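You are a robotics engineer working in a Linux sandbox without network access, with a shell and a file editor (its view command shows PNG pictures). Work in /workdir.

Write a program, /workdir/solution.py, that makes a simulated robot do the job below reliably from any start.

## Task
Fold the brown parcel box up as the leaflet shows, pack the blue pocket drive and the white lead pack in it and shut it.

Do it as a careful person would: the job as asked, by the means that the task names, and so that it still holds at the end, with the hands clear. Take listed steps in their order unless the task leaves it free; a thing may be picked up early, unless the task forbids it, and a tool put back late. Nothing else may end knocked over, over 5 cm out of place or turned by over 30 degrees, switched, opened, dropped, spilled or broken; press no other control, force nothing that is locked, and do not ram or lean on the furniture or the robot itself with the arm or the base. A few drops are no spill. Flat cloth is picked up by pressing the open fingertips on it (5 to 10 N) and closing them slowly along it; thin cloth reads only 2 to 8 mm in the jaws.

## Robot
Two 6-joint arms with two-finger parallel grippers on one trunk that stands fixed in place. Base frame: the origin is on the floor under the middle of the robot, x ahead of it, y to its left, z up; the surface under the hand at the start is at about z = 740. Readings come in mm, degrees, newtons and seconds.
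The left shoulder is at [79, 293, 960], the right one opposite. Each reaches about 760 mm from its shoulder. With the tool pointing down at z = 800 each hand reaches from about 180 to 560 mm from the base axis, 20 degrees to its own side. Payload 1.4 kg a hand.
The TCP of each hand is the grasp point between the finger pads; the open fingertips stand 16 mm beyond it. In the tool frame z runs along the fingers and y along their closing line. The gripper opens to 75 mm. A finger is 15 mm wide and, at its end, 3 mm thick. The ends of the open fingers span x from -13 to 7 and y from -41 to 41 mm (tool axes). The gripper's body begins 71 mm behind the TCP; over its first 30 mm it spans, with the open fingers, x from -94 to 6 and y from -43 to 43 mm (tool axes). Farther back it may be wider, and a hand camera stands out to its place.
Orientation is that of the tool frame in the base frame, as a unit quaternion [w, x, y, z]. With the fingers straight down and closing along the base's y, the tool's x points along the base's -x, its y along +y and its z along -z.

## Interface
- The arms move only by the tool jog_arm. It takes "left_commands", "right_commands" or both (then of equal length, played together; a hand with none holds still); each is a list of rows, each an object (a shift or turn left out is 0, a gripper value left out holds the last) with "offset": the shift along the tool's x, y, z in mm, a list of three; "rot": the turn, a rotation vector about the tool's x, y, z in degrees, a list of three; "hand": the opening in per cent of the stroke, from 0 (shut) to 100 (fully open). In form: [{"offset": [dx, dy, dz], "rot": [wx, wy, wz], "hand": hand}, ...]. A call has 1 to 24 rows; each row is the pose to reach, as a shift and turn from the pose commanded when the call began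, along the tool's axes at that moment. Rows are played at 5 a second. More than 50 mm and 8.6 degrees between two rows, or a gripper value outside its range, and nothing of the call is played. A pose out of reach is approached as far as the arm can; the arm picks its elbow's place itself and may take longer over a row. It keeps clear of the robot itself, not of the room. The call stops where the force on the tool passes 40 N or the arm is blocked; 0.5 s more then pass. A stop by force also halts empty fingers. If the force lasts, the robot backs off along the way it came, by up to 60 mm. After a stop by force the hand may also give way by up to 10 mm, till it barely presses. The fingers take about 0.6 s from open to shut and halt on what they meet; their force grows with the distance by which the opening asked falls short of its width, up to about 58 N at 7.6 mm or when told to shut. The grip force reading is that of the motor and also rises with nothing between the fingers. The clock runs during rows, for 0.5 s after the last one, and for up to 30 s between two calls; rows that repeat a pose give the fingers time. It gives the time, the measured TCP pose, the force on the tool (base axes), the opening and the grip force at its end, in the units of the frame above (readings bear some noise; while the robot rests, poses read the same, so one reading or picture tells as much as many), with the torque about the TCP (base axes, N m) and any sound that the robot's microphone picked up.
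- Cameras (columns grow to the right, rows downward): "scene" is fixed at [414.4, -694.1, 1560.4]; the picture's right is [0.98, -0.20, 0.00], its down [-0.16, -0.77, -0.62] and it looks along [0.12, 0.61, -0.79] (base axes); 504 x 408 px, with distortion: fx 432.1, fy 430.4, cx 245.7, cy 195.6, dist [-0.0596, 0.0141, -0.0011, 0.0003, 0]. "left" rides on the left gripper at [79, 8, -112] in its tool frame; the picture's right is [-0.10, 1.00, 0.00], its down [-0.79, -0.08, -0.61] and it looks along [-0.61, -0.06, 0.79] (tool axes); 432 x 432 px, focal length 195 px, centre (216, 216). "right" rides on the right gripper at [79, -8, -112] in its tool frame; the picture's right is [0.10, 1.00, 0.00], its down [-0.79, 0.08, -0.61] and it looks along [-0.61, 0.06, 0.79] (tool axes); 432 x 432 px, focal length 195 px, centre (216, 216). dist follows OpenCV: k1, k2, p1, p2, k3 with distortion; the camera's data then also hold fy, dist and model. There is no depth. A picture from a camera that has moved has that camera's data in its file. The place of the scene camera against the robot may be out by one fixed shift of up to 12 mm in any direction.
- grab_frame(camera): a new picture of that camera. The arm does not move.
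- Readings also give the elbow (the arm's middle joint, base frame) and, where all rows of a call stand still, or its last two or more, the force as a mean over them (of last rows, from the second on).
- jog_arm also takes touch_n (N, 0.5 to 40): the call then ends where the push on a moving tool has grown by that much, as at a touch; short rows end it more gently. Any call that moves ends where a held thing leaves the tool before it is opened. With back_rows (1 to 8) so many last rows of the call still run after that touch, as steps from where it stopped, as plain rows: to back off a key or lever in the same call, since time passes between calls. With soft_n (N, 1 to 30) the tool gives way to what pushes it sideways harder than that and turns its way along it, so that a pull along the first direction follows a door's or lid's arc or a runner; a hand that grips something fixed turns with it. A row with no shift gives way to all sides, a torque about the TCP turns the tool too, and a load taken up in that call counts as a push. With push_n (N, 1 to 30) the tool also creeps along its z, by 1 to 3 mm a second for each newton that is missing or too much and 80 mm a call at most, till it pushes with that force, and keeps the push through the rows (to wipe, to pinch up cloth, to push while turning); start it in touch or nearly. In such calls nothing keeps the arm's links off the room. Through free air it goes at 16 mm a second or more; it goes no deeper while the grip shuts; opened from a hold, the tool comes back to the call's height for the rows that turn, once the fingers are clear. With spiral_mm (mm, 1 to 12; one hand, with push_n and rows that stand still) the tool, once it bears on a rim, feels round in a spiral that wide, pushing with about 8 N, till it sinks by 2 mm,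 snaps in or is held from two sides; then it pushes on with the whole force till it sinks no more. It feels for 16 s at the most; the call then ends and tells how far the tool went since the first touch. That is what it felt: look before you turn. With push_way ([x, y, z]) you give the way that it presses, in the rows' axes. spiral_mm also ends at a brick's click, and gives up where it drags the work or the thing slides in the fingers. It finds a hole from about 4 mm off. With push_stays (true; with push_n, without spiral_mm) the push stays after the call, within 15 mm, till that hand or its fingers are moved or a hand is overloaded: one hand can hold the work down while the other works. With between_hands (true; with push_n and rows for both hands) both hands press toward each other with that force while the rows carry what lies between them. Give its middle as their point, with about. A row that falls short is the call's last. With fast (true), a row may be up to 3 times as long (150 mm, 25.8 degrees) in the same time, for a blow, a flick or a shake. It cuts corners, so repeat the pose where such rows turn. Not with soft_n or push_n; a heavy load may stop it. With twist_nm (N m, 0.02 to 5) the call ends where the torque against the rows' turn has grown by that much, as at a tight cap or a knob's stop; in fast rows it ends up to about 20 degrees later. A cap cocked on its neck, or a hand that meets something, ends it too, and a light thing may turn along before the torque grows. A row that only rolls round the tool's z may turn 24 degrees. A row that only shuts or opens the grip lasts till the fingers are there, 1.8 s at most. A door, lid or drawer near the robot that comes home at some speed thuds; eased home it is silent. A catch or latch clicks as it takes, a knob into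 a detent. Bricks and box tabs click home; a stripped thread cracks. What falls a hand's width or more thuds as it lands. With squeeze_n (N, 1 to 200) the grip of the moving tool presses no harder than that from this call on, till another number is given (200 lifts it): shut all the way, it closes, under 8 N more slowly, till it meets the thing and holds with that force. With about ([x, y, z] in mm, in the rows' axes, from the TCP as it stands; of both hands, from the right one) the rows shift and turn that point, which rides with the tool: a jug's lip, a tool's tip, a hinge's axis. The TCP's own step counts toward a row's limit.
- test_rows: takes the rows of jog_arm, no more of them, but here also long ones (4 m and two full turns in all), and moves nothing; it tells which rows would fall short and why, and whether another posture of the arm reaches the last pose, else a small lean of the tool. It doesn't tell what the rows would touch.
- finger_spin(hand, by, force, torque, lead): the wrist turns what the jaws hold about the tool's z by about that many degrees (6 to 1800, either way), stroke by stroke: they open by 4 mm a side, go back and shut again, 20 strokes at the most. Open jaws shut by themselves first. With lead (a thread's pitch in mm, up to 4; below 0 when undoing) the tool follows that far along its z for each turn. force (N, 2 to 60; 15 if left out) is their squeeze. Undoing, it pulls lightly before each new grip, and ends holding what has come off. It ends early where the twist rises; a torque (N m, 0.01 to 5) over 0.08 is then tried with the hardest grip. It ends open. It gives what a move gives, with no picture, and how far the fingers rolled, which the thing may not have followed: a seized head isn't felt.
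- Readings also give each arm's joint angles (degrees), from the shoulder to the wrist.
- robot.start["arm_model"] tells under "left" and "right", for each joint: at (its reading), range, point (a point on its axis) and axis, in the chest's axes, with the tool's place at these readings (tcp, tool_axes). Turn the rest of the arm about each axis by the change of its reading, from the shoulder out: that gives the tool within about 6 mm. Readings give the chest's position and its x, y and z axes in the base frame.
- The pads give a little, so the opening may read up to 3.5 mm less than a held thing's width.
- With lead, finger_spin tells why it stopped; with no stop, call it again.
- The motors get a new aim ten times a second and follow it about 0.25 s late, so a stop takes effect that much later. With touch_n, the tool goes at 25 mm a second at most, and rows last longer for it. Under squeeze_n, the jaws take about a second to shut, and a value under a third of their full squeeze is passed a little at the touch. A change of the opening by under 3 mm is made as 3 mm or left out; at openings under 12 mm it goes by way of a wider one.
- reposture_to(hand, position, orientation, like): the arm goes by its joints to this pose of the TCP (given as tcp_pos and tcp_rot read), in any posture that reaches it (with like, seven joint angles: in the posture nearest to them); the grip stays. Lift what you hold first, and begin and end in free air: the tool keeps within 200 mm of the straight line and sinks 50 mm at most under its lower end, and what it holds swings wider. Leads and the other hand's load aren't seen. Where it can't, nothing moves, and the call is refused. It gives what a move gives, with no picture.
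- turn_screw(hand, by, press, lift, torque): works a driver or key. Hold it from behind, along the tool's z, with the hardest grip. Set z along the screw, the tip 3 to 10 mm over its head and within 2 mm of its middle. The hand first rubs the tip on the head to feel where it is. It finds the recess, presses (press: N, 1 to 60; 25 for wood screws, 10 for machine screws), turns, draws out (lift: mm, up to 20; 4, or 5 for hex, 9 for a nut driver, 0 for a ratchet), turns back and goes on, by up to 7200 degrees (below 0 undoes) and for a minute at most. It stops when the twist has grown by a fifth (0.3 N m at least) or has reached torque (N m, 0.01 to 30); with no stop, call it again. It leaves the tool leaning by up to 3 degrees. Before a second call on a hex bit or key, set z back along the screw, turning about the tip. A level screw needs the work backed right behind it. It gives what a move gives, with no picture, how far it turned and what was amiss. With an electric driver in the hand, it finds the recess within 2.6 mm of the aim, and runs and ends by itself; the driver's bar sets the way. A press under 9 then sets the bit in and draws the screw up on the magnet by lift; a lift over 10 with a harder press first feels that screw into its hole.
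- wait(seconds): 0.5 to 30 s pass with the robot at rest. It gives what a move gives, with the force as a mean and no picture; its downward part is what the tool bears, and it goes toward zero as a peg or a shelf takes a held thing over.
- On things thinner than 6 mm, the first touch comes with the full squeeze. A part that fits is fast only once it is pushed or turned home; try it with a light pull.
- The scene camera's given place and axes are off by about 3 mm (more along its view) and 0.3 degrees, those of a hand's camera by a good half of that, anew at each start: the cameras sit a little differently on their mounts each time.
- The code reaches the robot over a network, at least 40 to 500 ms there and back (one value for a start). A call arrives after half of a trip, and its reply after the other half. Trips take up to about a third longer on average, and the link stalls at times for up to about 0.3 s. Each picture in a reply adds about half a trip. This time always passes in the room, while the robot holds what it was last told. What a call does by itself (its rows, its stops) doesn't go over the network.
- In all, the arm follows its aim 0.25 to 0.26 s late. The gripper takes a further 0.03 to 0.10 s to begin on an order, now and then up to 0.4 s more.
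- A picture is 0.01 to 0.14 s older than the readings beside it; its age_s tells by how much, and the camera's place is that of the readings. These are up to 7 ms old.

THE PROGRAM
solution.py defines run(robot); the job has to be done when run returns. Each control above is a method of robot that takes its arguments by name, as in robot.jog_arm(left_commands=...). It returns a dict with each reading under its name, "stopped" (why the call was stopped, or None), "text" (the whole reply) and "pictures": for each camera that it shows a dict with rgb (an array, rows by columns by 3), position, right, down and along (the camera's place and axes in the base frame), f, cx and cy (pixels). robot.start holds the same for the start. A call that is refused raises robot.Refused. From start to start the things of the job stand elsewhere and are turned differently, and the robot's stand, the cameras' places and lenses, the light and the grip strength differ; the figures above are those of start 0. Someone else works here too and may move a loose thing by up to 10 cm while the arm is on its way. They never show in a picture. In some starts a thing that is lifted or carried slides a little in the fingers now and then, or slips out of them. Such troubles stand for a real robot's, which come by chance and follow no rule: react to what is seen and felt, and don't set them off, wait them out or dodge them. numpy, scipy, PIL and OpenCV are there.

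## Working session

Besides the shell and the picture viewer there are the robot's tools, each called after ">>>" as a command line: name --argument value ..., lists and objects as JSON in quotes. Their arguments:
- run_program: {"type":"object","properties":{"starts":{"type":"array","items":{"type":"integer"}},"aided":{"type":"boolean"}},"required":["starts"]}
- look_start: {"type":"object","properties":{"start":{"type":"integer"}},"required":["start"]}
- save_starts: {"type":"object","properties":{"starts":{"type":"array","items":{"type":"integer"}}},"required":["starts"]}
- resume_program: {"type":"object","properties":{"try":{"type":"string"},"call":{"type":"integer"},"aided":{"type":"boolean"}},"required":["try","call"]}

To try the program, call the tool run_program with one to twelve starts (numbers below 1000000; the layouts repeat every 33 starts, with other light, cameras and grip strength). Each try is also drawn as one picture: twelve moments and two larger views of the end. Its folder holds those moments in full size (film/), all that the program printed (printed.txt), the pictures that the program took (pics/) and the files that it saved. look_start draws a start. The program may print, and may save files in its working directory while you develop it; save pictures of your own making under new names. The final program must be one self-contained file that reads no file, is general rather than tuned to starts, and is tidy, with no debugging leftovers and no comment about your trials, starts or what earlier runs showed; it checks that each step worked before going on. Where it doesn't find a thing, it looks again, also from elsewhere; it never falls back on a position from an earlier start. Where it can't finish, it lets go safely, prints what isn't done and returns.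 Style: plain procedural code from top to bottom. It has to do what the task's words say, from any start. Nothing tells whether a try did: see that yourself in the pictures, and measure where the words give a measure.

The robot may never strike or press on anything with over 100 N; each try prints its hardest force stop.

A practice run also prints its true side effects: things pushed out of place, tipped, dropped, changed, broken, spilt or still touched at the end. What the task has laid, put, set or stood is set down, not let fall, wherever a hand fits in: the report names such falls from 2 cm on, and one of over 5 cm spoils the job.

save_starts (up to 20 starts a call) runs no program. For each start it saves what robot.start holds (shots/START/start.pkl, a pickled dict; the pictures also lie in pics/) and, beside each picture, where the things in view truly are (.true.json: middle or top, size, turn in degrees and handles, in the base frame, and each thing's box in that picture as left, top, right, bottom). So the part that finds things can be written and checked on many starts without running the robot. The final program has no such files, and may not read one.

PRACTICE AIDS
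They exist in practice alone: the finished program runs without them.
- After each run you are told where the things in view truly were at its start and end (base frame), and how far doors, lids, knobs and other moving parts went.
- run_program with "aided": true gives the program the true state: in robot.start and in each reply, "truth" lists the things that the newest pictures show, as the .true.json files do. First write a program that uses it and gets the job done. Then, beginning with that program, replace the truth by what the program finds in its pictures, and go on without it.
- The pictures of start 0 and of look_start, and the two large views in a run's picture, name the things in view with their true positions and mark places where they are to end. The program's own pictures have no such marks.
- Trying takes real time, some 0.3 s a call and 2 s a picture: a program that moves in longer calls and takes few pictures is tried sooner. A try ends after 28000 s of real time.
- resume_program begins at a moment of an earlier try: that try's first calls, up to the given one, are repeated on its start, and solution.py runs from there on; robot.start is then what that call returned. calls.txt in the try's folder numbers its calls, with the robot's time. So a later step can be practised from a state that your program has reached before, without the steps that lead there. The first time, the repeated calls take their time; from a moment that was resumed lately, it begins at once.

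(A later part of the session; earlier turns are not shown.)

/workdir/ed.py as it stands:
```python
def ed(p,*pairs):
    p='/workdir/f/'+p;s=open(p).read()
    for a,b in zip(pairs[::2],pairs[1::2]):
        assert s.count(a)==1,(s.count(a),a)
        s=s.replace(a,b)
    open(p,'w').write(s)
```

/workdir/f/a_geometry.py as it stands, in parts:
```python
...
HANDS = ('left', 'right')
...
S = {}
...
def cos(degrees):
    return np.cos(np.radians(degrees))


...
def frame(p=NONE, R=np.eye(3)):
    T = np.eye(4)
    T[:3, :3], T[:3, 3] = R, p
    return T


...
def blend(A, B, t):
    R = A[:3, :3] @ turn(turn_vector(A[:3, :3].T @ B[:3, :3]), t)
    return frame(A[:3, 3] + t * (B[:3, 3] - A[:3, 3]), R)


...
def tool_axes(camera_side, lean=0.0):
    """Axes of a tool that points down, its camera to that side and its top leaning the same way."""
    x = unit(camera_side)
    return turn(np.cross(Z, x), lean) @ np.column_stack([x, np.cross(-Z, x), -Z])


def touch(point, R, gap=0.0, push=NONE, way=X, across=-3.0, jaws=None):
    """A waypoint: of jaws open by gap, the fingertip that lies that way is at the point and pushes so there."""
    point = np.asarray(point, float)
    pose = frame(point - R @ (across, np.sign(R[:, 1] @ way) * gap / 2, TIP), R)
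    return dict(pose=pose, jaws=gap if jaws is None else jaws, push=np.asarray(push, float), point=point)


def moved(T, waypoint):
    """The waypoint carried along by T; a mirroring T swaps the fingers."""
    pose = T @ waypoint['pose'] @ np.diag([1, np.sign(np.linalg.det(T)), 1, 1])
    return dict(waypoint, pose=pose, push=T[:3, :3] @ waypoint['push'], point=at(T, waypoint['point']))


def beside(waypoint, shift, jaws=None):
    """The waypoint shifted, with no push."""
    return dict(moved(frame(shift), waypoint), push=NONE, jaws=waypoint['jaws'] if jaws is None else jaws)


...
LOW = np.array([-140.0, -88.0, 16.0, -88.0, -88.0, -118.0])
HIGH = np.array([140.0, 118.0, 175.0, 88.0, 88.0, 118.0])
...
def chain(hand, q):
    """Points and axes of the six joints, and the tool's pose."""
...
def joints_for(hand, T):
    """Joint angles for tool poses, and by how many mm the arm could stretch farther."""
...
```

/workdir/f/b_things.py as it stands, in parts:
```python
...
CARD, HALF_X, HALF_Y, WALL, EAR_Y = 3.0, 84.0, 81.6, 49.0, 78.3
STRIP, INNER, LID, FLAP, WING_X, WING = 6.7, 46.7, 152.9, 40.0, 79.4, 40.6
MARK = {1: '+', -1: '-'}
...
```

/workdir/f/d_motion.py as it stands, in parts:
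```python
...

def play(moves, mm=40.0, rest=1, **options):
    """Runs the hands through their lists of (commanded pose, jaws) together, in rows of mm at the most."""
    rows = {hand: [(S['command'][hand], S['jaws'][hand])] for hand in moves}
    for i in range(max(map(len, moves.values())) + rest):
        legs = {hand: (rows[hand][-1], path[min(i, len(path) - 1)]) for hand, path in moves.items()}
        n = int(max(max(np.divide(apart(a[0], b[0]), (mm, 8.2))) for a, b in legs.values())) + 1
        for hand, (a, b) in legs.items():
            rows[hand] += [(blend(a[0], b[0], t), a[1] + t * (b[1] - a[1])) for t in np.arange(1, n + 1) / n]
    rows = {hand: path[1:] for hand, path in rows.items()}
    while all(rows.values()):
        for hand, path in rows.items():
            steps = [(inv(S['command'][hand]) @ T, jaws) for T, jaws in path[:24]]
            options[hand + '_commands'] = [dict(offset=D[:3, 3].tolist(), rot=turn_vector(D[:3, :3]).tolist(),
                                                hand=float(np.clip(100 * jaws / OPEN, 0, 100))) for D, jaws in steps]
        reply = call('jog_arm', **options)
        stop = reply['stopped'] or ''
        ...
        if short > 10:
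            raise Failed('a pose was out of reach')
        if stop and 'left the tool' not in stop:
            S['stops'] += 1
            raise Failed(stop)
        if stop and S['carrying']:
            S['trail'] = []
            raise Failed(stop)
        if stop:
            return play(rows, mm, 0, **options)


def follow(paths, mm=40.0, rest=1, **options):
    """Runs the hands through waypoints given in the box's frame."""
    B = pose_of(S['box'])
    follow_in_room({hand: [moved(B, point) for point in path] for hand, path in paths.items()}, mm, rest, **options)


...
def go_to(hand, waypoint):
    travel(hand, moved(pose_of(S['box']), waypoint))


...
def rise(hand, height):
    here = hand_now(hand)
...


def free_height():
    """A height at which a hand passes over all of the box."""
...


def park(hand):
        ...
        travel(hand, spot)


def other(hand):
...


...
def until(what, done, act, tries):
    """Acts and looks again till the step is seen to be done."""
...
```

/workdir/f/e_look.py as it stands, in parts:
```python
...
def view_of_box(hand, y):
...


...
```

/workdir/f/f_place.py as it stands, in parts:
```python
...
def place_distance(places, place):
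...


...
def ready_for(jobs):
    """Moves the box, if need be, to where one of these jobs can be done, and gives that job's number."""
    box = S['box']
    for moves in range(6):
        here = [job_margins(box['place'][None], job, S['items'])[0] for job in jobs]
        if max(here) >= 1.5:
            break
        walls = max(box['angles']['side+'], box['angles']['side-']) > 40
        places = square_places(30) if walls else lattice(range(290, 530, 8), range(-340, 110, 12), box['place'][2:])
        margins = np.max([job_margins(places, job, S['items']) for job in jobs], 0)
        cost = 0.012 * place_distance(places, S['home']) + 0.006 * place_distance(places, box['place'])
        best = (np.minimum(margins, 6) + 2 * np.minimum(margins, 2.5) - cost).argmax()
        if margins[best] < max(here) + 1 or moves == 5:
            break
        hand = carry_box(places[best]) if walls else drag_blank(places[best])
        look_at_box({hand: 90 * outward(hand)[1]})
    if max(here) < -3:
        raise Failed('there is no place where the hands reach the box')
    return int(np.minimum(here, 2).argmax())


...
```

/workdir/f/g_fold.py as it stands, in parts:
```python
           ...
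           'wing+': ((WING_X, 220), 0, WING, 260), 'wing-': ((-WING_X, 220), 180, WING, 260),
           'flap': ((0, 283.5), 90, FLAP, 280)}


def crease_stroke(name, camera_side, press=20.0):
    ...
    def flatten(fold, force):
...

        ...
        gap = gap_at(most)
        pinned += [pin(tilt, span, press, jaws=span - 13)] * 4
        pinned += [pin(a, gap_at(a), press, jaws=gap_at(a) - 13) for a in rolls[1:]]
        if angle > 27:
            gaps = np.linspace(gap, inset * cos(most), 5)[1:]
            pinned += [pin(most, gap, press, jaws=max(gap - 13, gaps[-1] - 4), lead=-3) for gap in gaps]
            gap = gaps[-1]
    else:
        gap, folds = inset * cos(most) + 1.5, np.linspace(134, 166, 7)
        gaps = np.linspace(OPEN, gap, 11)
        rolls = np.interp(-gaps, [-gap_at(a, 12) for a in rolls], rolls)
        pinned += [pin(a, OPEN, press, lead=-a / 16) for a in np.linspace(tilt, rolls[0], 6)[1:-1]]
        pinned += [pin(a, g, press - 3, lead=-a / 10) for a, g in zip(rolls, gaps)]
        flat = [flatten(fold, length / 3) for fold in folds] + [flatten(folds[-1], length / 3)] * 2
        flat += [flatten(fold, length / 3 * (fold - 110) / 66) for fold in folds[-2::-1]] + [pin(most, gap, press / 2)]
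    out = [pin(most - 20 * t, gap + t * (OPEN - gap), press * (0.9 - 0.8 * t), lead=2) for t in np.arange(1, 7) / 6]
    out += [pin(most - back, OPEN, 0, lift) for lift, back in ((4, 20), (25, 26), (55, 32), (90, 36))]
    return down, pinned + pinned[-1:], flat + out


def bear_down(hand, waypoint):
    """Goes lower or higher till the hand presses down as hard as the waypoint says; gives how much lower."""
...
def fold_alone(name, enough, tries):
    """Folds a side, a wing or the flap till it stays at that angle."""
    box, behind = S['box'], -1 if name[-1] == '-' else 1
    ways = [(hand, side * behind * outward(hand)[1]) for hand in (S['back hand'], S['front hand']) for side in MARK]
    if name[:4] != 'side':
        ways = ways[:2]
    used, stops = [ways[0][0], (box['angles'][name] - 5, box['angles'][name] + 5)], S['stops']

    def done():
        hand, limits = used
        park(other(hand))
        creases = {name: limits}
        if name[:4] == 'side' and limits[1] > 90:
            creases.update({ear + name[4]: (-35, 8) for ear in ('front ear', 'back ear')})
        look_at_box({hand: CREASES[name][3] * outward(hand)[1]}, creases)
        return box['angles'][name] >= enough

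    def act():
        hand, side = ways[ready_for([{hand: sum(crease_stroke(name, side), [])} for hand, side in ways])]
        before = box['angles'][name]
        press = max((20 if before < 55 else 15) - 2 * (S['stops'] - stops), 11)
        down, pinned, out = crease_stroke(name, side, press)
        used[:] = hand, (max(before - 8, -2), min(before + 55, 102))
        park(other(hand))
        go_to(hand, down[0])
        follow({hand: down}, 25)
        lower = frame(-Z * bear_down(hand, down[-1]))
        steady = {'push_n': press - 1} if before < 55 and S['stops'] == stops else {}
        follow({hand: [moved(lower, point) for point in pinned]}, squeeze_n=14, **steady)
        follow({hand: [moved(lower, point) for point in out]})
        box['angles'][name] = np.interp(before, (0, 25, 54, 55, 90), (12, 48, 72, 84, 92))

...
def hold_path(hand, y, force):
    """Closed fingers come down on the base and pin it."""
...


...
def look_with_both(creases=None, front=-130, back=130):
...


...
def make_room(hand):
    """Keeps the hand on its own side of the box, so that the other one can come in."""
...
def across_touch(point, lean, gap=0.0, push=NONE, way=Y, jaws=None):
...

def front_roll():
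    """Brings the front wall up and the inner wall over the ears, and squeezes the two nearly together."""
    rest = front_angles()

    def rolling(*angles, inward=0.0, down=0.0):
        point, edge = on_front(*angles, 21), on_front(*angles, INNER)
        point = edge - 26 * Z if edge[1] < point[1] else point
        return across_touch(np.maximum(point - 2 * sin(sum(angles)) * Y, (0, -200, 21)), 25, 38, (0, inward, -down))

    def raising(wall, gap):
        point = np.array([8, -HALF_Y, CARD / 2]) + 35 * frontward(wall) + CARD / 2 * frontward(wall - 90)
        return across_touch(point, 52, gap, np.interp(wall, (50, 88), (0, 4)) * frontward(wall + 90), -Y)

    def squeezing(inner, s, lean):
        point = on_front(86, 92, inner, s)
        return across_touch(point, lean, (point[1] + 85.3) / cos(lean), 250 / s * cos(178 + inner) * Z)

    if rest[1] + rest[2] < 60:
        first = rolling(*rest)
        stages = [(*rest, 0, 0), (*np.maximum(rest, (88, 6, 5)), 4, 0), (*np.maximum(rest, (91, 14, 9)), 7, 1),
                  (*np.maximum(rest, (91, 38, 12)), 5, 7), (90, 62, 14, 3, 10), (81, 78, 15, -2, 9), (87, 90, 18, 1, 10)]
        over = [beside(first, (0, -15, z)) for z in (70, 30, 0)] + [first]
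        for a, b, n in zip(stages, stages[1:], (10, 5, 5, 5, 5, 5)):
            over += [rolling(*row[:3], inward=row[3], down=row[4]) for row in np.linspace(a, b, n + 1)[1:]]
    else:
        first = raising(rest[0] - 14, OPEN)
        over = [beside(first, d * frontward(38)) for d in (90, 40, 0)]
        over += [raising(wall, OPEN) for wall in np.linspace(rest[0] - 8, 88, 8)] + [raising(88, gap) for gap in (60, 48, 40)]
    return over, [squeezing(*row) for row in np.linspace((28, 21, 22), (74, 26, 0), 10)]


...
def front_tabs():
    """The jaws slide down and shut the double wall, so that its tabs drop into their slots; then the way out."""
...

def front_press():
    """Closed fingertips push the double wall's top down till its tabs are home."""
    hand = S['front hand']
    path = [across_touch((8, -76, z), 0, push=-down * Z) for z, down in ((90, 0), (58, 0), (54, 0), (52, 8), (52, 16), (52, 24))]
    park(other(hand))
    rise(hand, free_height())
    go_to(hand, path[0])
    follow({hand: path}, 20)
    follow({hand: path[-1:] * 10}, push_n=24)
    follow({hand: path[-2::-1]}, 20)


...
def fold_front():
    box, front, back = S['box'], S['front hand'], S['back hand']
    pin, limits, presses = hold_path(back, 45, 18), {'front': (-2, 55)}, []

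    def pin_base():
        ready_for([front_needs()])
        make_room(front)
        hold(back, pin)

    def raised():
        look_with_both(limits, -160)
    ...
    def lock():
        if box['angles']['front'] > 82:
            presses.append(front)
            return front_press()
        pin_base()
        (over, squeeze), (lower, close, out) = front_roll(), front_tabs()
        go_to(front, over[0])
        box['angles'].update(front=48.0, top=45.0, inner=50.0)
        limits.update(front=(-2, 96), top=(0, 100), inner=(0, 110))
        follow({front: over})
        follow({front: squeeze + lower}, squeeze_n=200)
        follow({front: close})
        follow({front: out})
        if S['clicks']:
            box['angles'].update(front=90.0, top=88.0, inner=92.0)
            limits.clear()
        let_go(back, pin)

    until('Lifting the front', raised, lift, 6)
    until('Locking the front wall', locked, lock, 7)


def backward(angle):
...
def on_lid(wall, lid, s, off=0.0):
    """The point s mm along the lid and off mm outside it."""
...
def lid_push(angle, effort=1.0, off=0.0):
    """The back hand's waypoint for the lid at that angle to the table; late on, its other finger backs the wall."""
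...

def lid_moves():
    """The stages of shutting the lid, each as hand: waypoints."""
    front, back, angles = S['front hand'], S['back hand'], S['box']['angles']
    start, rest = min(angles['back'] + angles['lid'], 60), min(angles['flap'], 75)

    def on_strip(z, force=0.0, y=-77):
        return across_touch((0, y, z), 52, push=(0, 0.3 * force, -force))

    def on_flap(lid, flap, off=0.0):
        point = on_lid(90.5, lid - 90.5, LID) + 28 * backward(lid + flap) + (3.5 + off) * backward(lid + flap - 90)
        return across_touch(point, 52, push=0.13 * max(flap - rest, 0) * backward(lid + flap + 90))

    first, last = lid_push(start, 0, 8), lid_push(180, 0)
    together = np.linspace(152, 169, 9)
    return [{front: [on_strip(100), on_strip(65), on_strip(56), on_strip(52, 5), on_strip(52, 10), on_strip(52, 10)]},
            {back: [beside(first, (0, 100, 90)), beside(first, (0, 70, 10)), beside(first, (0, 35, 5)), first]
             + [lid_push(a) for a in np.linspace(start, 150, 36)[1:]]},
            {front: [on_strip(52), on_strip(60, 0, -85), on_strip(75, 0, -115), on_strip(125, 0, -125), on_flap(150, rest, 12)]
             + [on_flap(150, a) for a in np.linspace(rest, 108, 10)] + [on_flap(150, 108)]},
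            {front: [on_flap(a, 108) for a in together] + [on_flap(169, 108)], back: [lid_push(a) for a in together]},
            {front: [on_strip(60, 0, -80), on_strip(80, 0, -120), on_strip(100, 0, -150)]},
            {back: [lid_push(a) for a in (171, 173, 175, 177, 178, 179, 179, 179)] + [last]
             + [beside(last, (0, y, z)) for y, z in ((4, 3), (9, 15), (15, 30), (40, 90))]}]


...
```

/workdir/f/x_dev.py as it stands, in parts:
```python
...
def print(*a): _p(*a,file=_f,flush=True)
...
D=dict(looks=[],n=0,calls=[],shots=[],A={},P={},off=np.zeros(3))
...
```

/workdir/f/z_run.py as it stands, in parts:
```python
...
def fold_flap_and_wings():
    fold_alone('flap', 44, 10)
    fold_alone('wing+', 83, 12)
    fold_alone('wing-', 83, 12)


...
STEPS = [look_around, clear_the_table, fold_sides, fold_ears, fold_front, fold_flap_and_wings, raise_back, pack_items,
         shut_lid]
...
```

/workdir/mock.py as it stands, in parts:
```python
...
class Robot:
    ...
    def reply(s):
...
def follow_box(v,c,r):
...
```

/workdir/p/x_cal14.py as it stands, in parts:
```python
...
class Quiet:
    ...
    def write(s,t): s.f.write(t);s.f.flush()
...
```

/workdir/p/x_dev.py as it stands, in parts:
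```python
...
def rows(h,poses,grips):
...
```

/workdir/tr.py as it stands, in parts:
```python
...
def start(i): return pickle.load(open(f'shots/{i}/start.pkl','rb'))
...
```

```bash
cd /workdir
python3 - <<'E'
from ed import ed
ed('d_motion.py',
"""def play(moves, mm=40.0, rest=1, **options):""",
"""def reachable(hand, T):
    q, stretch = joints_for(hand, T)
    return T if stretch > 0 and (LOW < q).all() and (q < HIGH).all() else chain(hand, np.clip(q, LOW, HIGH))[2]


def play(moves, mm=40.0, rest=1, **options):""",
"""            rows[hand] += [(blend(a[0], b[0], t), a[1] + t * (b[1] - a[1])) for t in np.arange(1, n + 1) / n]""",
"""            rows[hand] += [(reachable(hand, blend(a[0], b[0], t)), a[1] + t * (b[1] - a[1])) for t in np.arange(1, n + 1) / n]""",
"""        row = re.search(r'row (\\d+)', stop)
        done = int(row.group(1)) if row else len(steps)
        short = max([0.0] + [float(n) for n in re.findall(r'short by ([\\d.]+) mm', reply['text'])])
""",
"""        short = max([0.0] + [float(n) + 1 for n in re.findall(r'short by ([\\d.]+) mm', reply['text'])])
        row = re.search(r'row (\\d+)', stop) or re.search(r'as far as the arm can: row (\\d+)', reply['text'])
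        done = int(row.group(1)) if row else len(steps)
""",
"""        if stop:
            return play(rows, mm, 0, **options)""",
"""        if stop or short and all(rows.values()):
            return play(rows, mm, 0, **options)""")
ed('f_place.py',
"""        if margins[best] < max(here) + 1 or moves == 5:""",
"""        if margins[best] < max(here) + 1 or moves == 5 or moves and place_distance(places, box['place'])[best] < 9:""")
ed('g_fold.py',
"""        gap, folds = inset * cos(most) + 1.5, np.linspace(134, 166, 7)""",
"""        gap, folds = inset * cos(most) + 1.5, np.linspace(134, 166 if length == WALL else 175, 7)""",
"""[flatten(folds[-1], length / 3)] * 2""","""[flatten(folds[-1], length / 3)] * 4""",
'''    used, stops = [ways[0][0], (box['angles'][name] - 5, box['angles'][name] + 5)], S['stops']
''','''    used, stops, strokes = [ways[0][0], (box['angles'][name] - 5, box['angles'][name] + 5)], S['stops'], []
''',
'''        return box['angles'][name] >= enough
''','''        return box['angles'][name] >= enough - np.clip(sum(angle > 70 for angle in strokes) - 2, 0, 4)
''',
'''        steady = {'push_n': press - 1} if before < 55 and S['stops'] == stops else {}
        follow({hand: [moved(lower, point) for point in pinned]}, squeeze_n=14, **steady)
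        follow({hand: [moved(lower, point) for point in out]})
''','''        follow({hand: [moved(lower, point) for point in pinned]}, squeeze_n=14)
        follow({hand: [moved(lower, point) for point in out]})
        strokes.append(before)
''',
# front
'''def front_roll():
    """Brings the front wall up and the inner wall over the ears, and squeezes the two nearly together."""
''','''def front_roll(lever=21):
    """Brings the front wall up and the inner wall over the ears, and squeezes the two nearly together.

    The finger squeezes lever mm down the inner wall: near the crease it folds the strip, farther on the wall itself."""
''',
"if rest[1] + rest[2] < 60:","if rest[1] + rest[2] < 42:",
"(81, 78, 15, -2, 9), (87, 90, 18, 1, 10)]","(78, 81, 15, -3, 11), (84, 91, 18, 0, 12)]",
"np.linspace((28, 21, 22), (74, 26, 0), 10)]","np.linspace((28, lever, 22), (74, max(lever - 4, 26), 0), 10)]",
'''def front_press():
    """Closed fingertips push the double wall's top down till its tabs are home."""
    hand = S['front hand']
    path = [across_touch((8, -76, z), 0, push=-down * Z) for z, down in ((90, 0), (58, 0), (54, 0), (52, 8), (52, 16), (52, 24))]
    park(other(hand))
    rise(hand, free_height())
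    go_to(hand, path[0])
    follow({hand: path}, 20)
    follow({hand: path[-1:] * 10}, push_n=24)
    follow({hand: path[-2::-1]}, 20)
''','''def front_press():
    """Both fingertips lie across the double wall and push its top down till its tabs are home."""
    hand, steps = S['front hand'], ((90, 0), (58, 0), (54, 0), (52, 8), (52, 16), (52, 24))
    paths = [[touch((0, -75, z), tool_axes(side * Y), push=-down * Z, jaws=50) for z, down in steps] for side in MARK]
    path = paths[ready_for([{hand: path} for path in paths])]
    park(other(hand))
    rise(hand, free_height())
    go_to(hand, path[0])
    follow({hand: path}, 20)
    follow({hand: [moved(frame(-Z * bear_down(hand, path[-1])), path[-1])] * 4 + path[-2::-1]}, 20)
''',
"""    pin, limits, presses = hold_path(back, 45, 18), {'front': (-2, 55)}, []""",
"""    pin, limits, presses, stops = hold_path(back, 45, 18), {'front': (-2, 55)}, [], [S['stops']]""",
"""        (over, squeeze), (lower, close, out) = front_roll(), front_tabs()
""","""        stops.append(S['stops'])
        (over, squeeze), (lower, close, out) = front_roll(34 if stops[-1] > stops[-2] else 21), front_tabs()
""",
"""    until('Lifting the front', raised, lift, 6)
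""","""    until('Lifting the front', raised, lift, 6)
    stops.append(S['stops'])
""")
ed('g_fold.py',"""[], [S['stops']]""","[], []")
s=open('f/g_fold.py').read()
i=s.index('def lid_moves():')
s=s[:i]+'''def lid_rising():
    """The back hand's waypoints that bring the back wall upright and the lid well over the box."""
    wall, lid = S['box']['angles']['back'], S['box']['angles']['lid']
    if lid < 18:
        first = lid_push(min(wall + lid, 60), 0, 8)
        return ([beside(first, (0, y, z)) for y, z in ((100, 90), (70, 10), (35, 5), (0, 0))]
                + [lid_push(a) for a in np.linspace(min(wall + lid, 60), 150, 36)[1:]])
    behind = [(210, 110, 0, 0), (165, 35, 0, 0)] + [(y, 35, 0, (130 - y) / 20) for y in range(130, 84, -5)]
    behind += [(86, 42, 0, 2)] + [(86, 46, gap, 2) for gap in range(0, 76, 15)]
    lean = np.clip(lid - 102, -60, -45)
    return ([across_touch((0, y, z), lean, gap, -force * Y) for y, z, gap, force in behind]
            + [lid_push(a) for a in np.linspace(140, 150, 6)])


def lid_moves():
    """The stages of shutting the lid, each as hand: waypoints."""
    front, back, rest = S['front hand'], S['back hand'], min(S['box']['angles']['flap'], 75)

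    def on_strip(z, force=0.0, y=-74, gap=15):
        return across_touch((0, y, z), 52, gap, (0, 0.2 * force, -force))

    def on_flap(lid, flap, off=0.0):
        point = on_lid(90.5, lid - 90.5, LID) + 28 * backward(lid + flap) + (3.5 + off) * backward(lid + flap - 90)
        return across_touch(point, 52, push=0.13 * max(flap - rest, 0) * backward(lid + flap + 90))

    together, last = np.linspace(152, 169, 9), lid_push(180, 0)
    return [{front: [on_strip(100), on_strip(65), on_strip(56), on_strip(52, 5), on_strip(52, 10), on_strip(52, 10)]},
            {back: lid_rising()},
            {front: [on_strip(52), on_strip(60, 0, -82), on_strip(75, 0, -115, 0), on_strip(125, 0, -125, 0), on_flap(150, rest, 12)]
             + [on_flap(150, a) for a in np.linspace(rest, TUCK, 11)] + [on_flap(150, TUCK)]},
            {front: [on_flap(a, TUCK) for a in together] + [on_flap(169, TUCK)], back: [lid_push(a) for a in together]},
            {front: [on_strip(z, 0, y, 0) for y, z in ((-80, 62), (-120, 80), (-150, 100))]},
            {back: [lid_push(a) for a in (171, 173, 175, 177, 178, 179, 179, 179)] + [last]
             + [beside(last, (0, y, z)) for y, z in ((4, 3), (9, 15), (15, 30), (40, 90), (110, 100))]}]


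def lid_needs():
    return {hand: sum((stage.get(hand, []) for stage in lid_moves()), []) for hand in HANDS}


def shut_lid():
    box = S['box']
    limits = {name: (box['angles'][name] - 18, box['angles'][name] + 8) for name in ('back', 'lid')}

    def done():
        if 'flap' in limits:
            views = [view_of_box(S['front hand'], -160), view_of_box(S['back hand'], 240)]
            box['angles'].update(back=88.0, lid=91.0, flap=89.0)
            if follow_box(views, {'lid': (70, 95)}, 32) and box['angles']['lid'] > 85:
                return True
            box['angles'].update(back=52.0, lid=40.0, flap=45.0)
        look_with_both(limits, -160, 260)
        return False

    def act():
        ready_for([lid_needs()])
        stages = lid_moves()
        make_room(S['back hand'])
        limits.update(back=(20, 96), lid=(0, 85), flap=(25, 80))
        for k, stage in enumerate(stages):
            for hand, path in stage.items() if k < 2 else ():
                rise(hand, 110)
                go_to(hand, path[0])
            follow(stage)
        box['angles'].update(back=88.0, lid=91.0, flap=89.0)

    until('Shutting the lid', done, act, 4)
'''
s=s.replace("""           'flap': ((0, 283.5), 90, FLAP, 280)}
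""","""           'flap': ((0, 283.5), 90, FLAP, 280)}
TUCK = 118.0
""")
open('f/g_fold.py','w').write(s)
ed('z_run.py',"fold_alone('wing+', 83, 12)","fold_alone('wing+', 88.5, 14)","fold_alone('wing-', 83, 12)","fold_alone('wing-', 88.5, 14)")
E
python3 mock.py 0 3 22 8; cat mock.py | head -70
```

```text
0 |1 home[396 -84 180] |2 drag_[386 -100 167] |3 carry[396 -84 180] |4 |5 |6 |7 move_[433 -88 0] pull_[563 136 115] move_[361 -88 0] |8 carry[396 -84 174]  t 978 pics 73 cpu 6
3 |1 move_[350 345 15] move_[500 300 75] home[396 -84 0] |2 drag_[410 -112 19] carry[388 -108 12] |3 |4 |5 carry[396 -84 0] |6 carry[388 -48 -12] |7 move_[425 -52 -12] move_[355 -37 -12] |8  t 1066 pics 74 cpu 14
22 |1 home[428 -48 180] |2 drag_[394 -136 210] carry[412 -108 162] carry[401 -24 191] carry[396 12 204] |3 carry[428 -36 180] |4 |5 carry[428 -48 174] |6 carry[428 -48 180] |7 pull_[535 131 160] move_[465 -52 0] move_[393 -52 0] |8  t 1077 pics 77 cpu 17
# mock.py STATEFILE... : runs the plan from state1 with no physics and no vision; lists reach trouble
import sys,glob,pickle,os,time
for f in sorted(glob.glob('/workdir/f/*.py')):
    if '/x_' not in f: exec(compile(open(f).read(),f,'exec'))
np.set_printoptions(suppress=True,linewidth=200,precision=0)
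V=os.environ.get('V')
class Robot:
    class Refused(Exception): pass
    def __init__(s): s.T=dict(S['command']);s.t=0;s.gap={h:75 for h in HANDS};s.n=0
    def reply(s):
        r=dict(stopped=None,text='',time_s=s.t)
        for h,T in s.T.items():
            x,y,z,w=Rotation.from_matrix(T[:3,:3]).as_quat();r[h+'_tcp_pos']=T[:3,3];r[h+'_tcp_rot']=[w,x,y,z];r[h+'_finger_gap']=s.gap[h] or 50;r[h+'_joint angles']=[0]*7;r[h+'_contact_force']=np.zeros(3);r[h+'_grasp_force']=0
        return r
    def reposture_to(s,**k): s.t+=1;return s.reply()
    def jog_arm(s,**k):
        for h in HANDS:
            rows=k.get(h+'_commands')
            if not rows: continue
            assert len(rows)<=24;A=s.T[h];prev=A
            for r in rows:
                T=A@frame(r['offset'],turn(r['rot']));d,a=apart(prev,T);assert d<=50 and a<=8.6,(d,a);prev=T
            s.T[h]=prev;s.gap[h]=rows[-1]['hand']*.75;n=len(rows)
        s.t+=n*.2+.8;s.n+=1;return s.reply()
def who():
    fr=sys._getframe(2);w=[]
    while fr and len(w)<3:
        if fr.f_code.co_name not in('play','follow','follow_in_room','until','<lambda>','<listcomp>','<dictcomp>','go_to'): w.append(fr.f_code.co_name+':'+str(fr.f_lineno))
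        fr=fr.f_back
    return '<'.join(w)
_cf=command_for;bad={}
def command_for(h,w):
    m=reach_margin(h,w['pose'])
    if m<-.5: k=h[0]+':'+who();bad[k]=min(bad.get(k,0),round(float(m)))
    return _cf(h,w)
def shoot(c): S['robot'].t+=.5;S['pics']=S.get('pics',0)+1;return {}
def follow_box(v,c,r):
    a=S['box']['angles']
    if 'front' in c and a['front']<5: a['front']+=3 if a['front']<2 else 31
    if a['front']==48: a.update(front=90,top=90,inner=90);S['clicks']=2
    return True
def follow_item(i,v): return True
_take=take
def take(i,h,*a):
    try: _take(i,h,*a)
    except Failed as e:
        if 'rightly' not in str(e): raise
    i['thick0']=i['thick']
def wrap(n):
    f=globals()[n]
    def w(*a):
        r=f(*a);log.append(f"{n[:5]}{(a[0]['place'] if isinstance(a[0],dict) else S['box']['place']).round().astype(int)}");return r
    globals()[n]=w
for n in('carry_box','drag_blank','move_item','pull_nearer'): wrap(n)
_rf=ready_for
def ready_for(jobs):
    k=_rf(jobs);m=job_margins(S['box']['place'][None],jobs[k],S['items'])[0]
    if m<1.5: log.append(f'!m{m:.0f}')
    return k
files={}
for d in sorted(glob.glob('/workdir/runs/*/state1.pkl')): files[int(d.split('start')[1].split('/')[0])]=d
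for i in ([int(a) for a in sys.argv[1:]] or sorted(k for k in files if k<33)):
    S.clear();S.update(pickle.load(open(files[i],'rb'))['S']);S['adrift']=set();S['stops']=0;S['trail']=[];S['robot']=Robot();S['reply']=S['robot'].reply();log=[];bad.clear();t0=time.time()
    S['box']={**new_box(),'place':S['box']['place']}
    S['items']=[{**new_item(*a),'place':it['place']} for it,a in zip(S['items'],(('lead pack','white',100,50,20),('pocket drive','blue',98,54,17)))]
    S['box']['flip']=1.0 if cos(S['box']['place'][2])<0 else -1.0;S['front hand'],S['back hand']=HANDS[::int(S['box']['flip'])]
    try:
        for k,step in enumerate(STEPS[1:]):
            log.append(f'|{k+1}');step()
            if k==0: log.append(f"home{S['home'].astype(int)}")Traceback (most recent call last):
  File "/workdir/mock.py", line 63, in <module>
    S.clear();S.update(pickle.load(open(files[i],'rb'))['S']);S['adrift']=set();S['stops']=0;S['trail']=[];S['robot']=Robot();S['reply']=S['robot'].reply();log=[];bad.clear();t0=time.time()
                                        ~~~~~^^^
KeyError: 8
```

```bash
cd /workdir && python3 - <<'E'
from ed import ed
ed('g_fold.py',"""                rise(hand, 110)
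""","")
open('f/x_e6.py','w').write('''_lm=lid_moves;_sl=shut_lid
def lid_moves():
    global TUCK
    TUCK=80. if D.get('spoil') and S['box']['angles']['lid']<18 else 118.
    return _lm()
def shut_lid():
    D['spoil']=int(abs(S['robot'].start['left_tcp_pos'][0])*10+.5)%3==0;print('spoil',D['spoil']);_sl()
STEPS[8]=shut_lid
''')
E
python3 mock.py 0 41 53 2>&1 | tail -5; python3 mk.py extra=e6
```

```text
0 |1 home[396 -84 180] |2 drag_[386 -100 167] |3 carry[396 -84 180] |4 |5 |6 |7 move_[433 -88 0] pull_[563 136 115] move_[361 -88 0] |8 carry[396 -84 174]  t 978 pics 73 cpu 5
41 |1 home[388 -96 0] |2 drag_[386 -100 356] carry[372 -108 354] |3 carry[388 -96 360] |4 |5 carry[388 -96 366] |6 carry[364 -48 348] |7 move_[401 -52 -12] move_[331 -37 -12] |8  t 1030 pics 73 cpu 9
53 |1 move_[260 375 15] move_[455 360 90] home[372 96 180] |2 drag_[338 80 190] carry[372 96 180] |3 |4 |5 carry[372 96 174] |6 carry[372 0 186] |7 move_[409 0 6] move_[338 -8 6] |8  t 1038 pics 74 cpu 12
```

>>> run_program --starts '[33,41,53,55,37,38,39,40,42,43,44,45]' --aided true

```text
start 33: the program ran to its end; ended at 1214 s after 569 calls; force stops 2, the hardest at 40 N; side effects: none; picture: runs/074_start33/film.png
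truly, at the start (base frame, mm): brown parcel box middle [527.0, -114.0, 741.0], turned 167.0 degrees; blue pocket drive middle [673.0, 95.0, 748.0], turned -155.0 degrees; brown parcel box inside top [527.0, -115.0, 743.0], turned 167.0 degrees; white lead pack middle [490.0, 202.0, 750.0], turned -130.0 degrees; brown parcel box right back ear middle [398.0, -193.0, 741.0], turned to 0.0 degrees (shut 90.0, open 0.0); brown parcel box right side middle [421.0, -90.0, 741.0], turned to 0.0 degrees (shut 90.0, open 0.0); brown parcel box right lid wing middle [385.0, -297.0, 741.0], turned to 0.0 degrees (shut 90.0, open 0.0); brown parcel box back wall middle [504.0, -217.0, 741.0], turned to -0.0 degrees (shut 90.0, open 0.0); brown parcel box lid middle [482.0, -316.0, 741.0], turned to 0.0 degrees (shut 90.0, open 0.0); brown parcel box right front ear middle [445.0, 15.0, 741.0], turned to -0.0 degrees (shut 90.0, open 0.0); brown parcel box front wall middle [550.0, -10.0, 741.0], turned to -0.0 degrees (shut 90.0, open 0.0); brown parcel box lid flap middle [460.0, -410.0, 741.0], turned to 0.0 degrees (shut 90.0, open 0.0); brown parcel box left back ear middle [610.0, -240.0, 741.0], turned to 0.0 degrees (shut 90.0, open 0.0); brown parcel box left lid wing middle [577.0, -340.0, 741.0], turned to 0.0 degrees (shut 90.0, open 0.0); brown parcel box wall top middle [556.0, 17.0, 741.0], turned to -0.0 degrees (shut 90.0, open 0.0); brown parcel box left side middle [633.0, -137.0, 741.0], turned to 0.0 degrees (shut 90.0, open 0.0)
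truly, at the end (base frame, mm): brown parcel box back wall middle [392.0, -115.0, 766.0], turned to 87.3 degrees (shut 90.0, open 0.0); brown parcel box wall top middle [392.0, 47.0, 791.0], turned to 84.3 degrees (shut 90.0, open 0.0); brown parcel box lid middle [392.0, -39.0, 794.0], turned to 90.1 degrees (shut 90.0, open 0.0); brown parcel box front wall middle [392.0, 50.0, 766.0], turned to 89.4 degrees (shut 90.0, open 0.0); brown parcel box right side middle [308.0, -32.0, 766.0], turned to 88.9 degrees (shut 90.0, open 0.0); brown parcel box lid flap middle [392.0, 38.0, 777.0], turned to 89.1 degrees (shut 90.0, open 0.0); brown parcel box left side middle [477.0, -32.0, 766.0], turned to 88.9 degrees (shut 90.0, open 0.0)
truly, parts that move: brown parcel box right back ear turns from 90 (shut) to 0 (open) degrees: 0 at the start, -1.4 to 170.2 on the way, 89.5 at the end; brown parcel box right side turns from 90 (shut) to 0 (open) degrees: 0 at the start, 0 to 136.3 on the way, 88.9 at the end; brown parcel box right lid wing turns from 90 (shut) to 0 (open) degrees: 0 at the start, 0 to 127.8 on the way, 90.8 at the end; brown parcel box back wall turns from 90 (shut) to 0 (open) degrees: -0 at the start, -0.2 to 90.5 on the way, 87.3 at the end; brown parcel box lid turns from 90 (shut) to 0 (open) degrees: 0 at the start, -0.3 to 90.1 on the way, 90.1 at the end; brown parcel box right front ear turns from 90 (shut) to 0 (open) degrees: -0 at the start, -1.3 to 169.5 on the way, 89.6 at the end; brown parcel box front wall turns from 90 (shut) to 0 (open) degrees: -0 at the start, -0 to 93.6 on the way, 89.4 at the end; brown parcel box lid flap turns from 90 (shut) to 0 (open) degrees: 0 at the start, 0 to 136.1 on the way, 89.1 at the end

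start 41: the program ran to its end; ended at 880 s after 401 calls; force stops 1, the hardest at 53 N; side effects: none; picture: runs/074_start41/film.png
truly, at the start (base frame, mm): brown parcel box middle [466.0, -115.0, 741.0], turned -4.0 degrees; blue pocket drive middle [597.0, 238.0, 748.0], turned -138.0 degrees; brown parcel box inside top [467.0, -113.0, 743.0], turned -4.0 degrees; white lead pack middle [364.0, 299.0, 750.0], turned -27.0 degrees; brown parcel box left lid wing middle [382.0, 102.0, 741.0], turned to 0.0 degrees (shut 90.0, open 0.0); brown parcel box lid flap middle [487.0, 189.0, 741.0], turned to 0.0 degrees (shut 90.0, open 0.0); brown parcel box lid middle [480.0, 92.0, 741.0], turned to 0.0 degrees (shut 90.0, open 0.0); brown parcel box left back ear middle [365.0, -2.0, 741.0], turned to 0.0 degrees (shut 90.0, open 0.0); brown parcel box right lid wing middle [579.0, 89.0, 741.0], turned to 0.0 degrees (shut 90.0, open 0.0); brown parcel box back wall middle [474.0, -8.0, 741.0], turned to -0.0 degrees (shut 90.0, open 0.0); brown parcel box left front ear middle [351.0, -215.0, 741.0], turned to -0.0 degrees (shut 90.0, open 0.0); brown parcel box inner wall middle [456.0, -276.0, 741.0], turned to 0.0 degrees (shut 90.0, open 0.0); brown parcel box right back ear middle [582.0, -16.0, 741.0], turned to 0.0 degrees (shut 90.0, open 0.0); brown parcel box wall top middle [458.0, -248.0, 741.0], turned to -0.0 degrees (shut 90.0, open 0.0); brown parcel box left side middle [358.0, -107.0, 741.0], turned to 0.0 degrees (shut 90.0, open 0.0); brown parcel box front wall middle [459.0, -221.0, 741.0], turned to -0.0 degrees (shut 90.0, open 0.0)
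truly, at the end (base frame, mm): brown parcel box middle [367.0, -147.0, 742.0], turned -4.0 degrees; blue pocket drive middle [597.0, 238.0, 748.0], turned -138.0 degrees; brown parcel box inside top [368.0, -145.0, 743.0], turned -4.0 degrees; white lead pack middle [364.0, 299.0, 750.0], turned -27.0 degrees; brown parcel box inner wall middle [361.0, -239.0, 799.0], turned to 71.5 degrees (shut 90.0, open 0.0); brown parcel box wall top middle [360.0, -259.0, 783.0], turned to 25.9 degrees (shut 90.0, open 0.0); brown parcel box front wall middle [361.0, -243.0, 761.0], turned to 51.7 degrees (shut 90.0, open 0.0); brown parcel box left front ear middle [303.0, -221.0, 770.0], turned to 88.5 degrees (shut 90.0, open 0.0); brown parcel box right front ear middle [420.0, -229.0, 770.0], turned to 88.4 degrees (shut 90.0, open 0.0); brown parcel box back wall middle [375.0, -40.0, 742.0], turned to -0.0 degrees (shut 90.0, open 0.0); brown parcel box left back ear middle [312.0, -64.0, 770.0], turned to 90.0 degrees (shut 90.0, open 0.0); brown parcel box right back ear middle [433.0, -74.0, 770.0], turned to 92.5 degrees (shut 90.0, open 0.0); brown parcel box lid middle [382.0, 60.0, 741.0], turned to 0.0 degrees (shut 90.0, open 0.0); brown parcel box left lid wing middle [284.0, 70.0, 742.0], turned to 0.4 degrees (shut 90.0, open 0.0); brown parcel box right lid wing middle [480.0, 57.0, 742.0], turned to 0.2 degrees (shut 90.0, open 0.0); brown parcel box right side middle [455.0, -152.0, 766.0], turned to 82.0 degrees (shut 90.0, open 0.0)
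truly, parts that move: brown parcel box left lid wing turns from 90 (shut) to 0 (open) degrees: 0 at the start, 0 to 0.4 on the way, 0.4 at the end; brown parcel box lid flap turns from 90 (shut) to 0 (open) degrees: 0 at the start, 0 to 0 on the way, 0 at the end; brown parcel box lid turns from 90 (shut) to 0 (open) degrees: 0 at the start, -0.4 to 0.1 on the way, 0 at the end; brown parcel box left back ear turns from 90 (shut) to 0 (open) degrees: 0 at the start, -1.1 to 172 on the way, 90 at the end; brown parcel box right lid wing turns from 90 (shut) to 0 (open) degrees: 0 at the start, 0 to 0.2 on the way, 0.2 at the end; brown parcel box back wall turns from 90 (shut) to 0 (open) degrees: -0 at the start, -0.2 to 6.5 on the way, -0 at the end; brown parcel box left front ear turns from 90 (shut) to 0 (open) degrees: -0 at the start, -1 to 172 on the way, 88.5 at the end; brown parcel box inner wall turns from 90 (shut) to 0 (open) degrees: 0 at the start, 0 to 119.7 on the way, 71.5 at the end

start 53: the program ran to its end; ended at 1164 s after 515 calls; force stops 2, the hardest at 44 N; side effects: none; picture: runs/074_start53/film.png
truly, at the start (base frame, mm): brown parcel box middle [347.0, -20.0, 741.0], turned -170.0 degrees; blue pocket drive middle [370.0, 213.0, 748.0], turned 14.0 degrees; brown parcel box inside top [347.0, -22.0, 743.0], turned -170.0 degrees; white lead pack middle [261.0, 299.0, 750.0], turned 100.0 degrees; brown parcel box right side middle [240.0, -39.0, 741.0], turned to 0.0 degrees (shut 90.0, open 0.0); brown parcel box right front ear middle [221.0, 67.0, 741.0], turned to -0.0 degrees (shut 90.0, open 0.0); brown parcel box front wall middle [328.0, 85.0, 741.0], turned to -0.0 degrees (shut 90.0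, open 0.0); brown parcel box right back ear middle [259.0, -143.0, 741.0], turned to 0.0 degrees (shut 90.0, open 0.0); brown parcel box back wall middle [366.0, -125.0, 741.0], turned to -0.0 degrees (shut 90.0, open 0.0); brown parcel box wall top middle [323.0, 112.0, 741.0], turned to -0.0 degrees (shut 90.0, open 0.0); brown parcel box inner wall middle [319.0, 139.0, 741.0], turned to 0.0 degrees (shut 90.0, open 0.0); brown parcel box left side middle [454.0, -1.0, 741.0], turned to 0.0 degrees (shut 90.0, open 0.0); brown parcel box left front ear middle [435.0, 105.0, 741.0], turned to -0.0 degrees (shut 90.0, open 0.0); brown parcel box left back ear middle [472.0, -105.0, 741.0], turned to 0.0 degrees (shut 90.0, open 0.0); brown parcel box right lid wing middle [287.0, -244.0, 741.0], turned to 0.0 degrees (shut 90.0, open 0.0); brown parcel box lid middle [384.0, -224.0, 741.0], turned to 0.0 degrees (shut 90.0, open 0.0)
truly, at the end (base frame, mm): brown parcel box wall top middle [361.0, 80.0, 791.0], turned to 88.3 degrees (shut 90.0, open 0.0); brown parcel box back wall middle [379.0, -80.0, 766.0], turned to 87.3 degrees (shut 90.0, open 0.0); brown parcel box front wall middle [360.0, 83.0, 766.0], turned to 89.4 degrees (shut 90.0, open 0.0); brown parcel box lid flap middle [362.0, 72.0, 776.0], turned to 88.5 degrees (shut 90.0, open 0.0); brown parcel box lid middle [370.0, -5.0, 793.0], turned to 90.7 degrees (shut 90.0, open 0.0); leaflet middle [615.0, -140.0, 873.0], turned -94.0 degrees; brown parcel box right side middle [286.0, -8.0, 766.0], turned to 90.2 degrees (shut 90.0, open 0.0); ring binder middle [731.0, 375.0, 899.0], turned -90.0 degrees; ring binder middle [728.0, 460.0, 899.0], turned -90.0 degrees; brown parcel box left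 side middle [453.0, 11.0, 766.0], turned to 89.1 degrees (shut 90.0, open 0.0)
truly, parts that move: brown parcel box right side turns from 90 (shut) to 0 (open) degrees: 0 at the start, 0 to 136.1 on the way, 90.2 at the end; brown parcel box right front ear turns from 90 (shut) to 0 (open) degrees: -0 at the start, -2 to 172 on the way, 89.6 at the end; brown parcel box front wall turns from 90 (shut) to 0 (open) degrees: -0 at the start, -0 to 94.6 on the way, 89.4 at the end; brown parcel box right back ear turns from 90 (shut) to 0 (open) degrees: 0 at the start, -2 to 172 on the way, 89.4 at the end; brown parcel box back wall turns from 90 (shut) to 0 (open) degrees: -0 at the start, -0.6 to 90.6 on the way, 87.3 at the end; brown parcel box wall top turns from 90 (shut) to 0 (open) degrees: -0 at the start, -0 to 93.5 on the way, 88.3 at the end; brown parcel box inner wall turns from 90 (shut) to 0 (open) degrees: 0 at the start, 0 to 107.2 on the way, 90.9 at the end; brown parcel box left side turns from 90 (shut) to 0 (open) degrees: 0 at the start, 0 to 135.2 on the way, 89.1 at the end

start 55: the program ran to its end; ended at 334 s after 168 calls; force stops 3, the hardest at 56 N; side effects: none; picture: runs/074_start55/film.png
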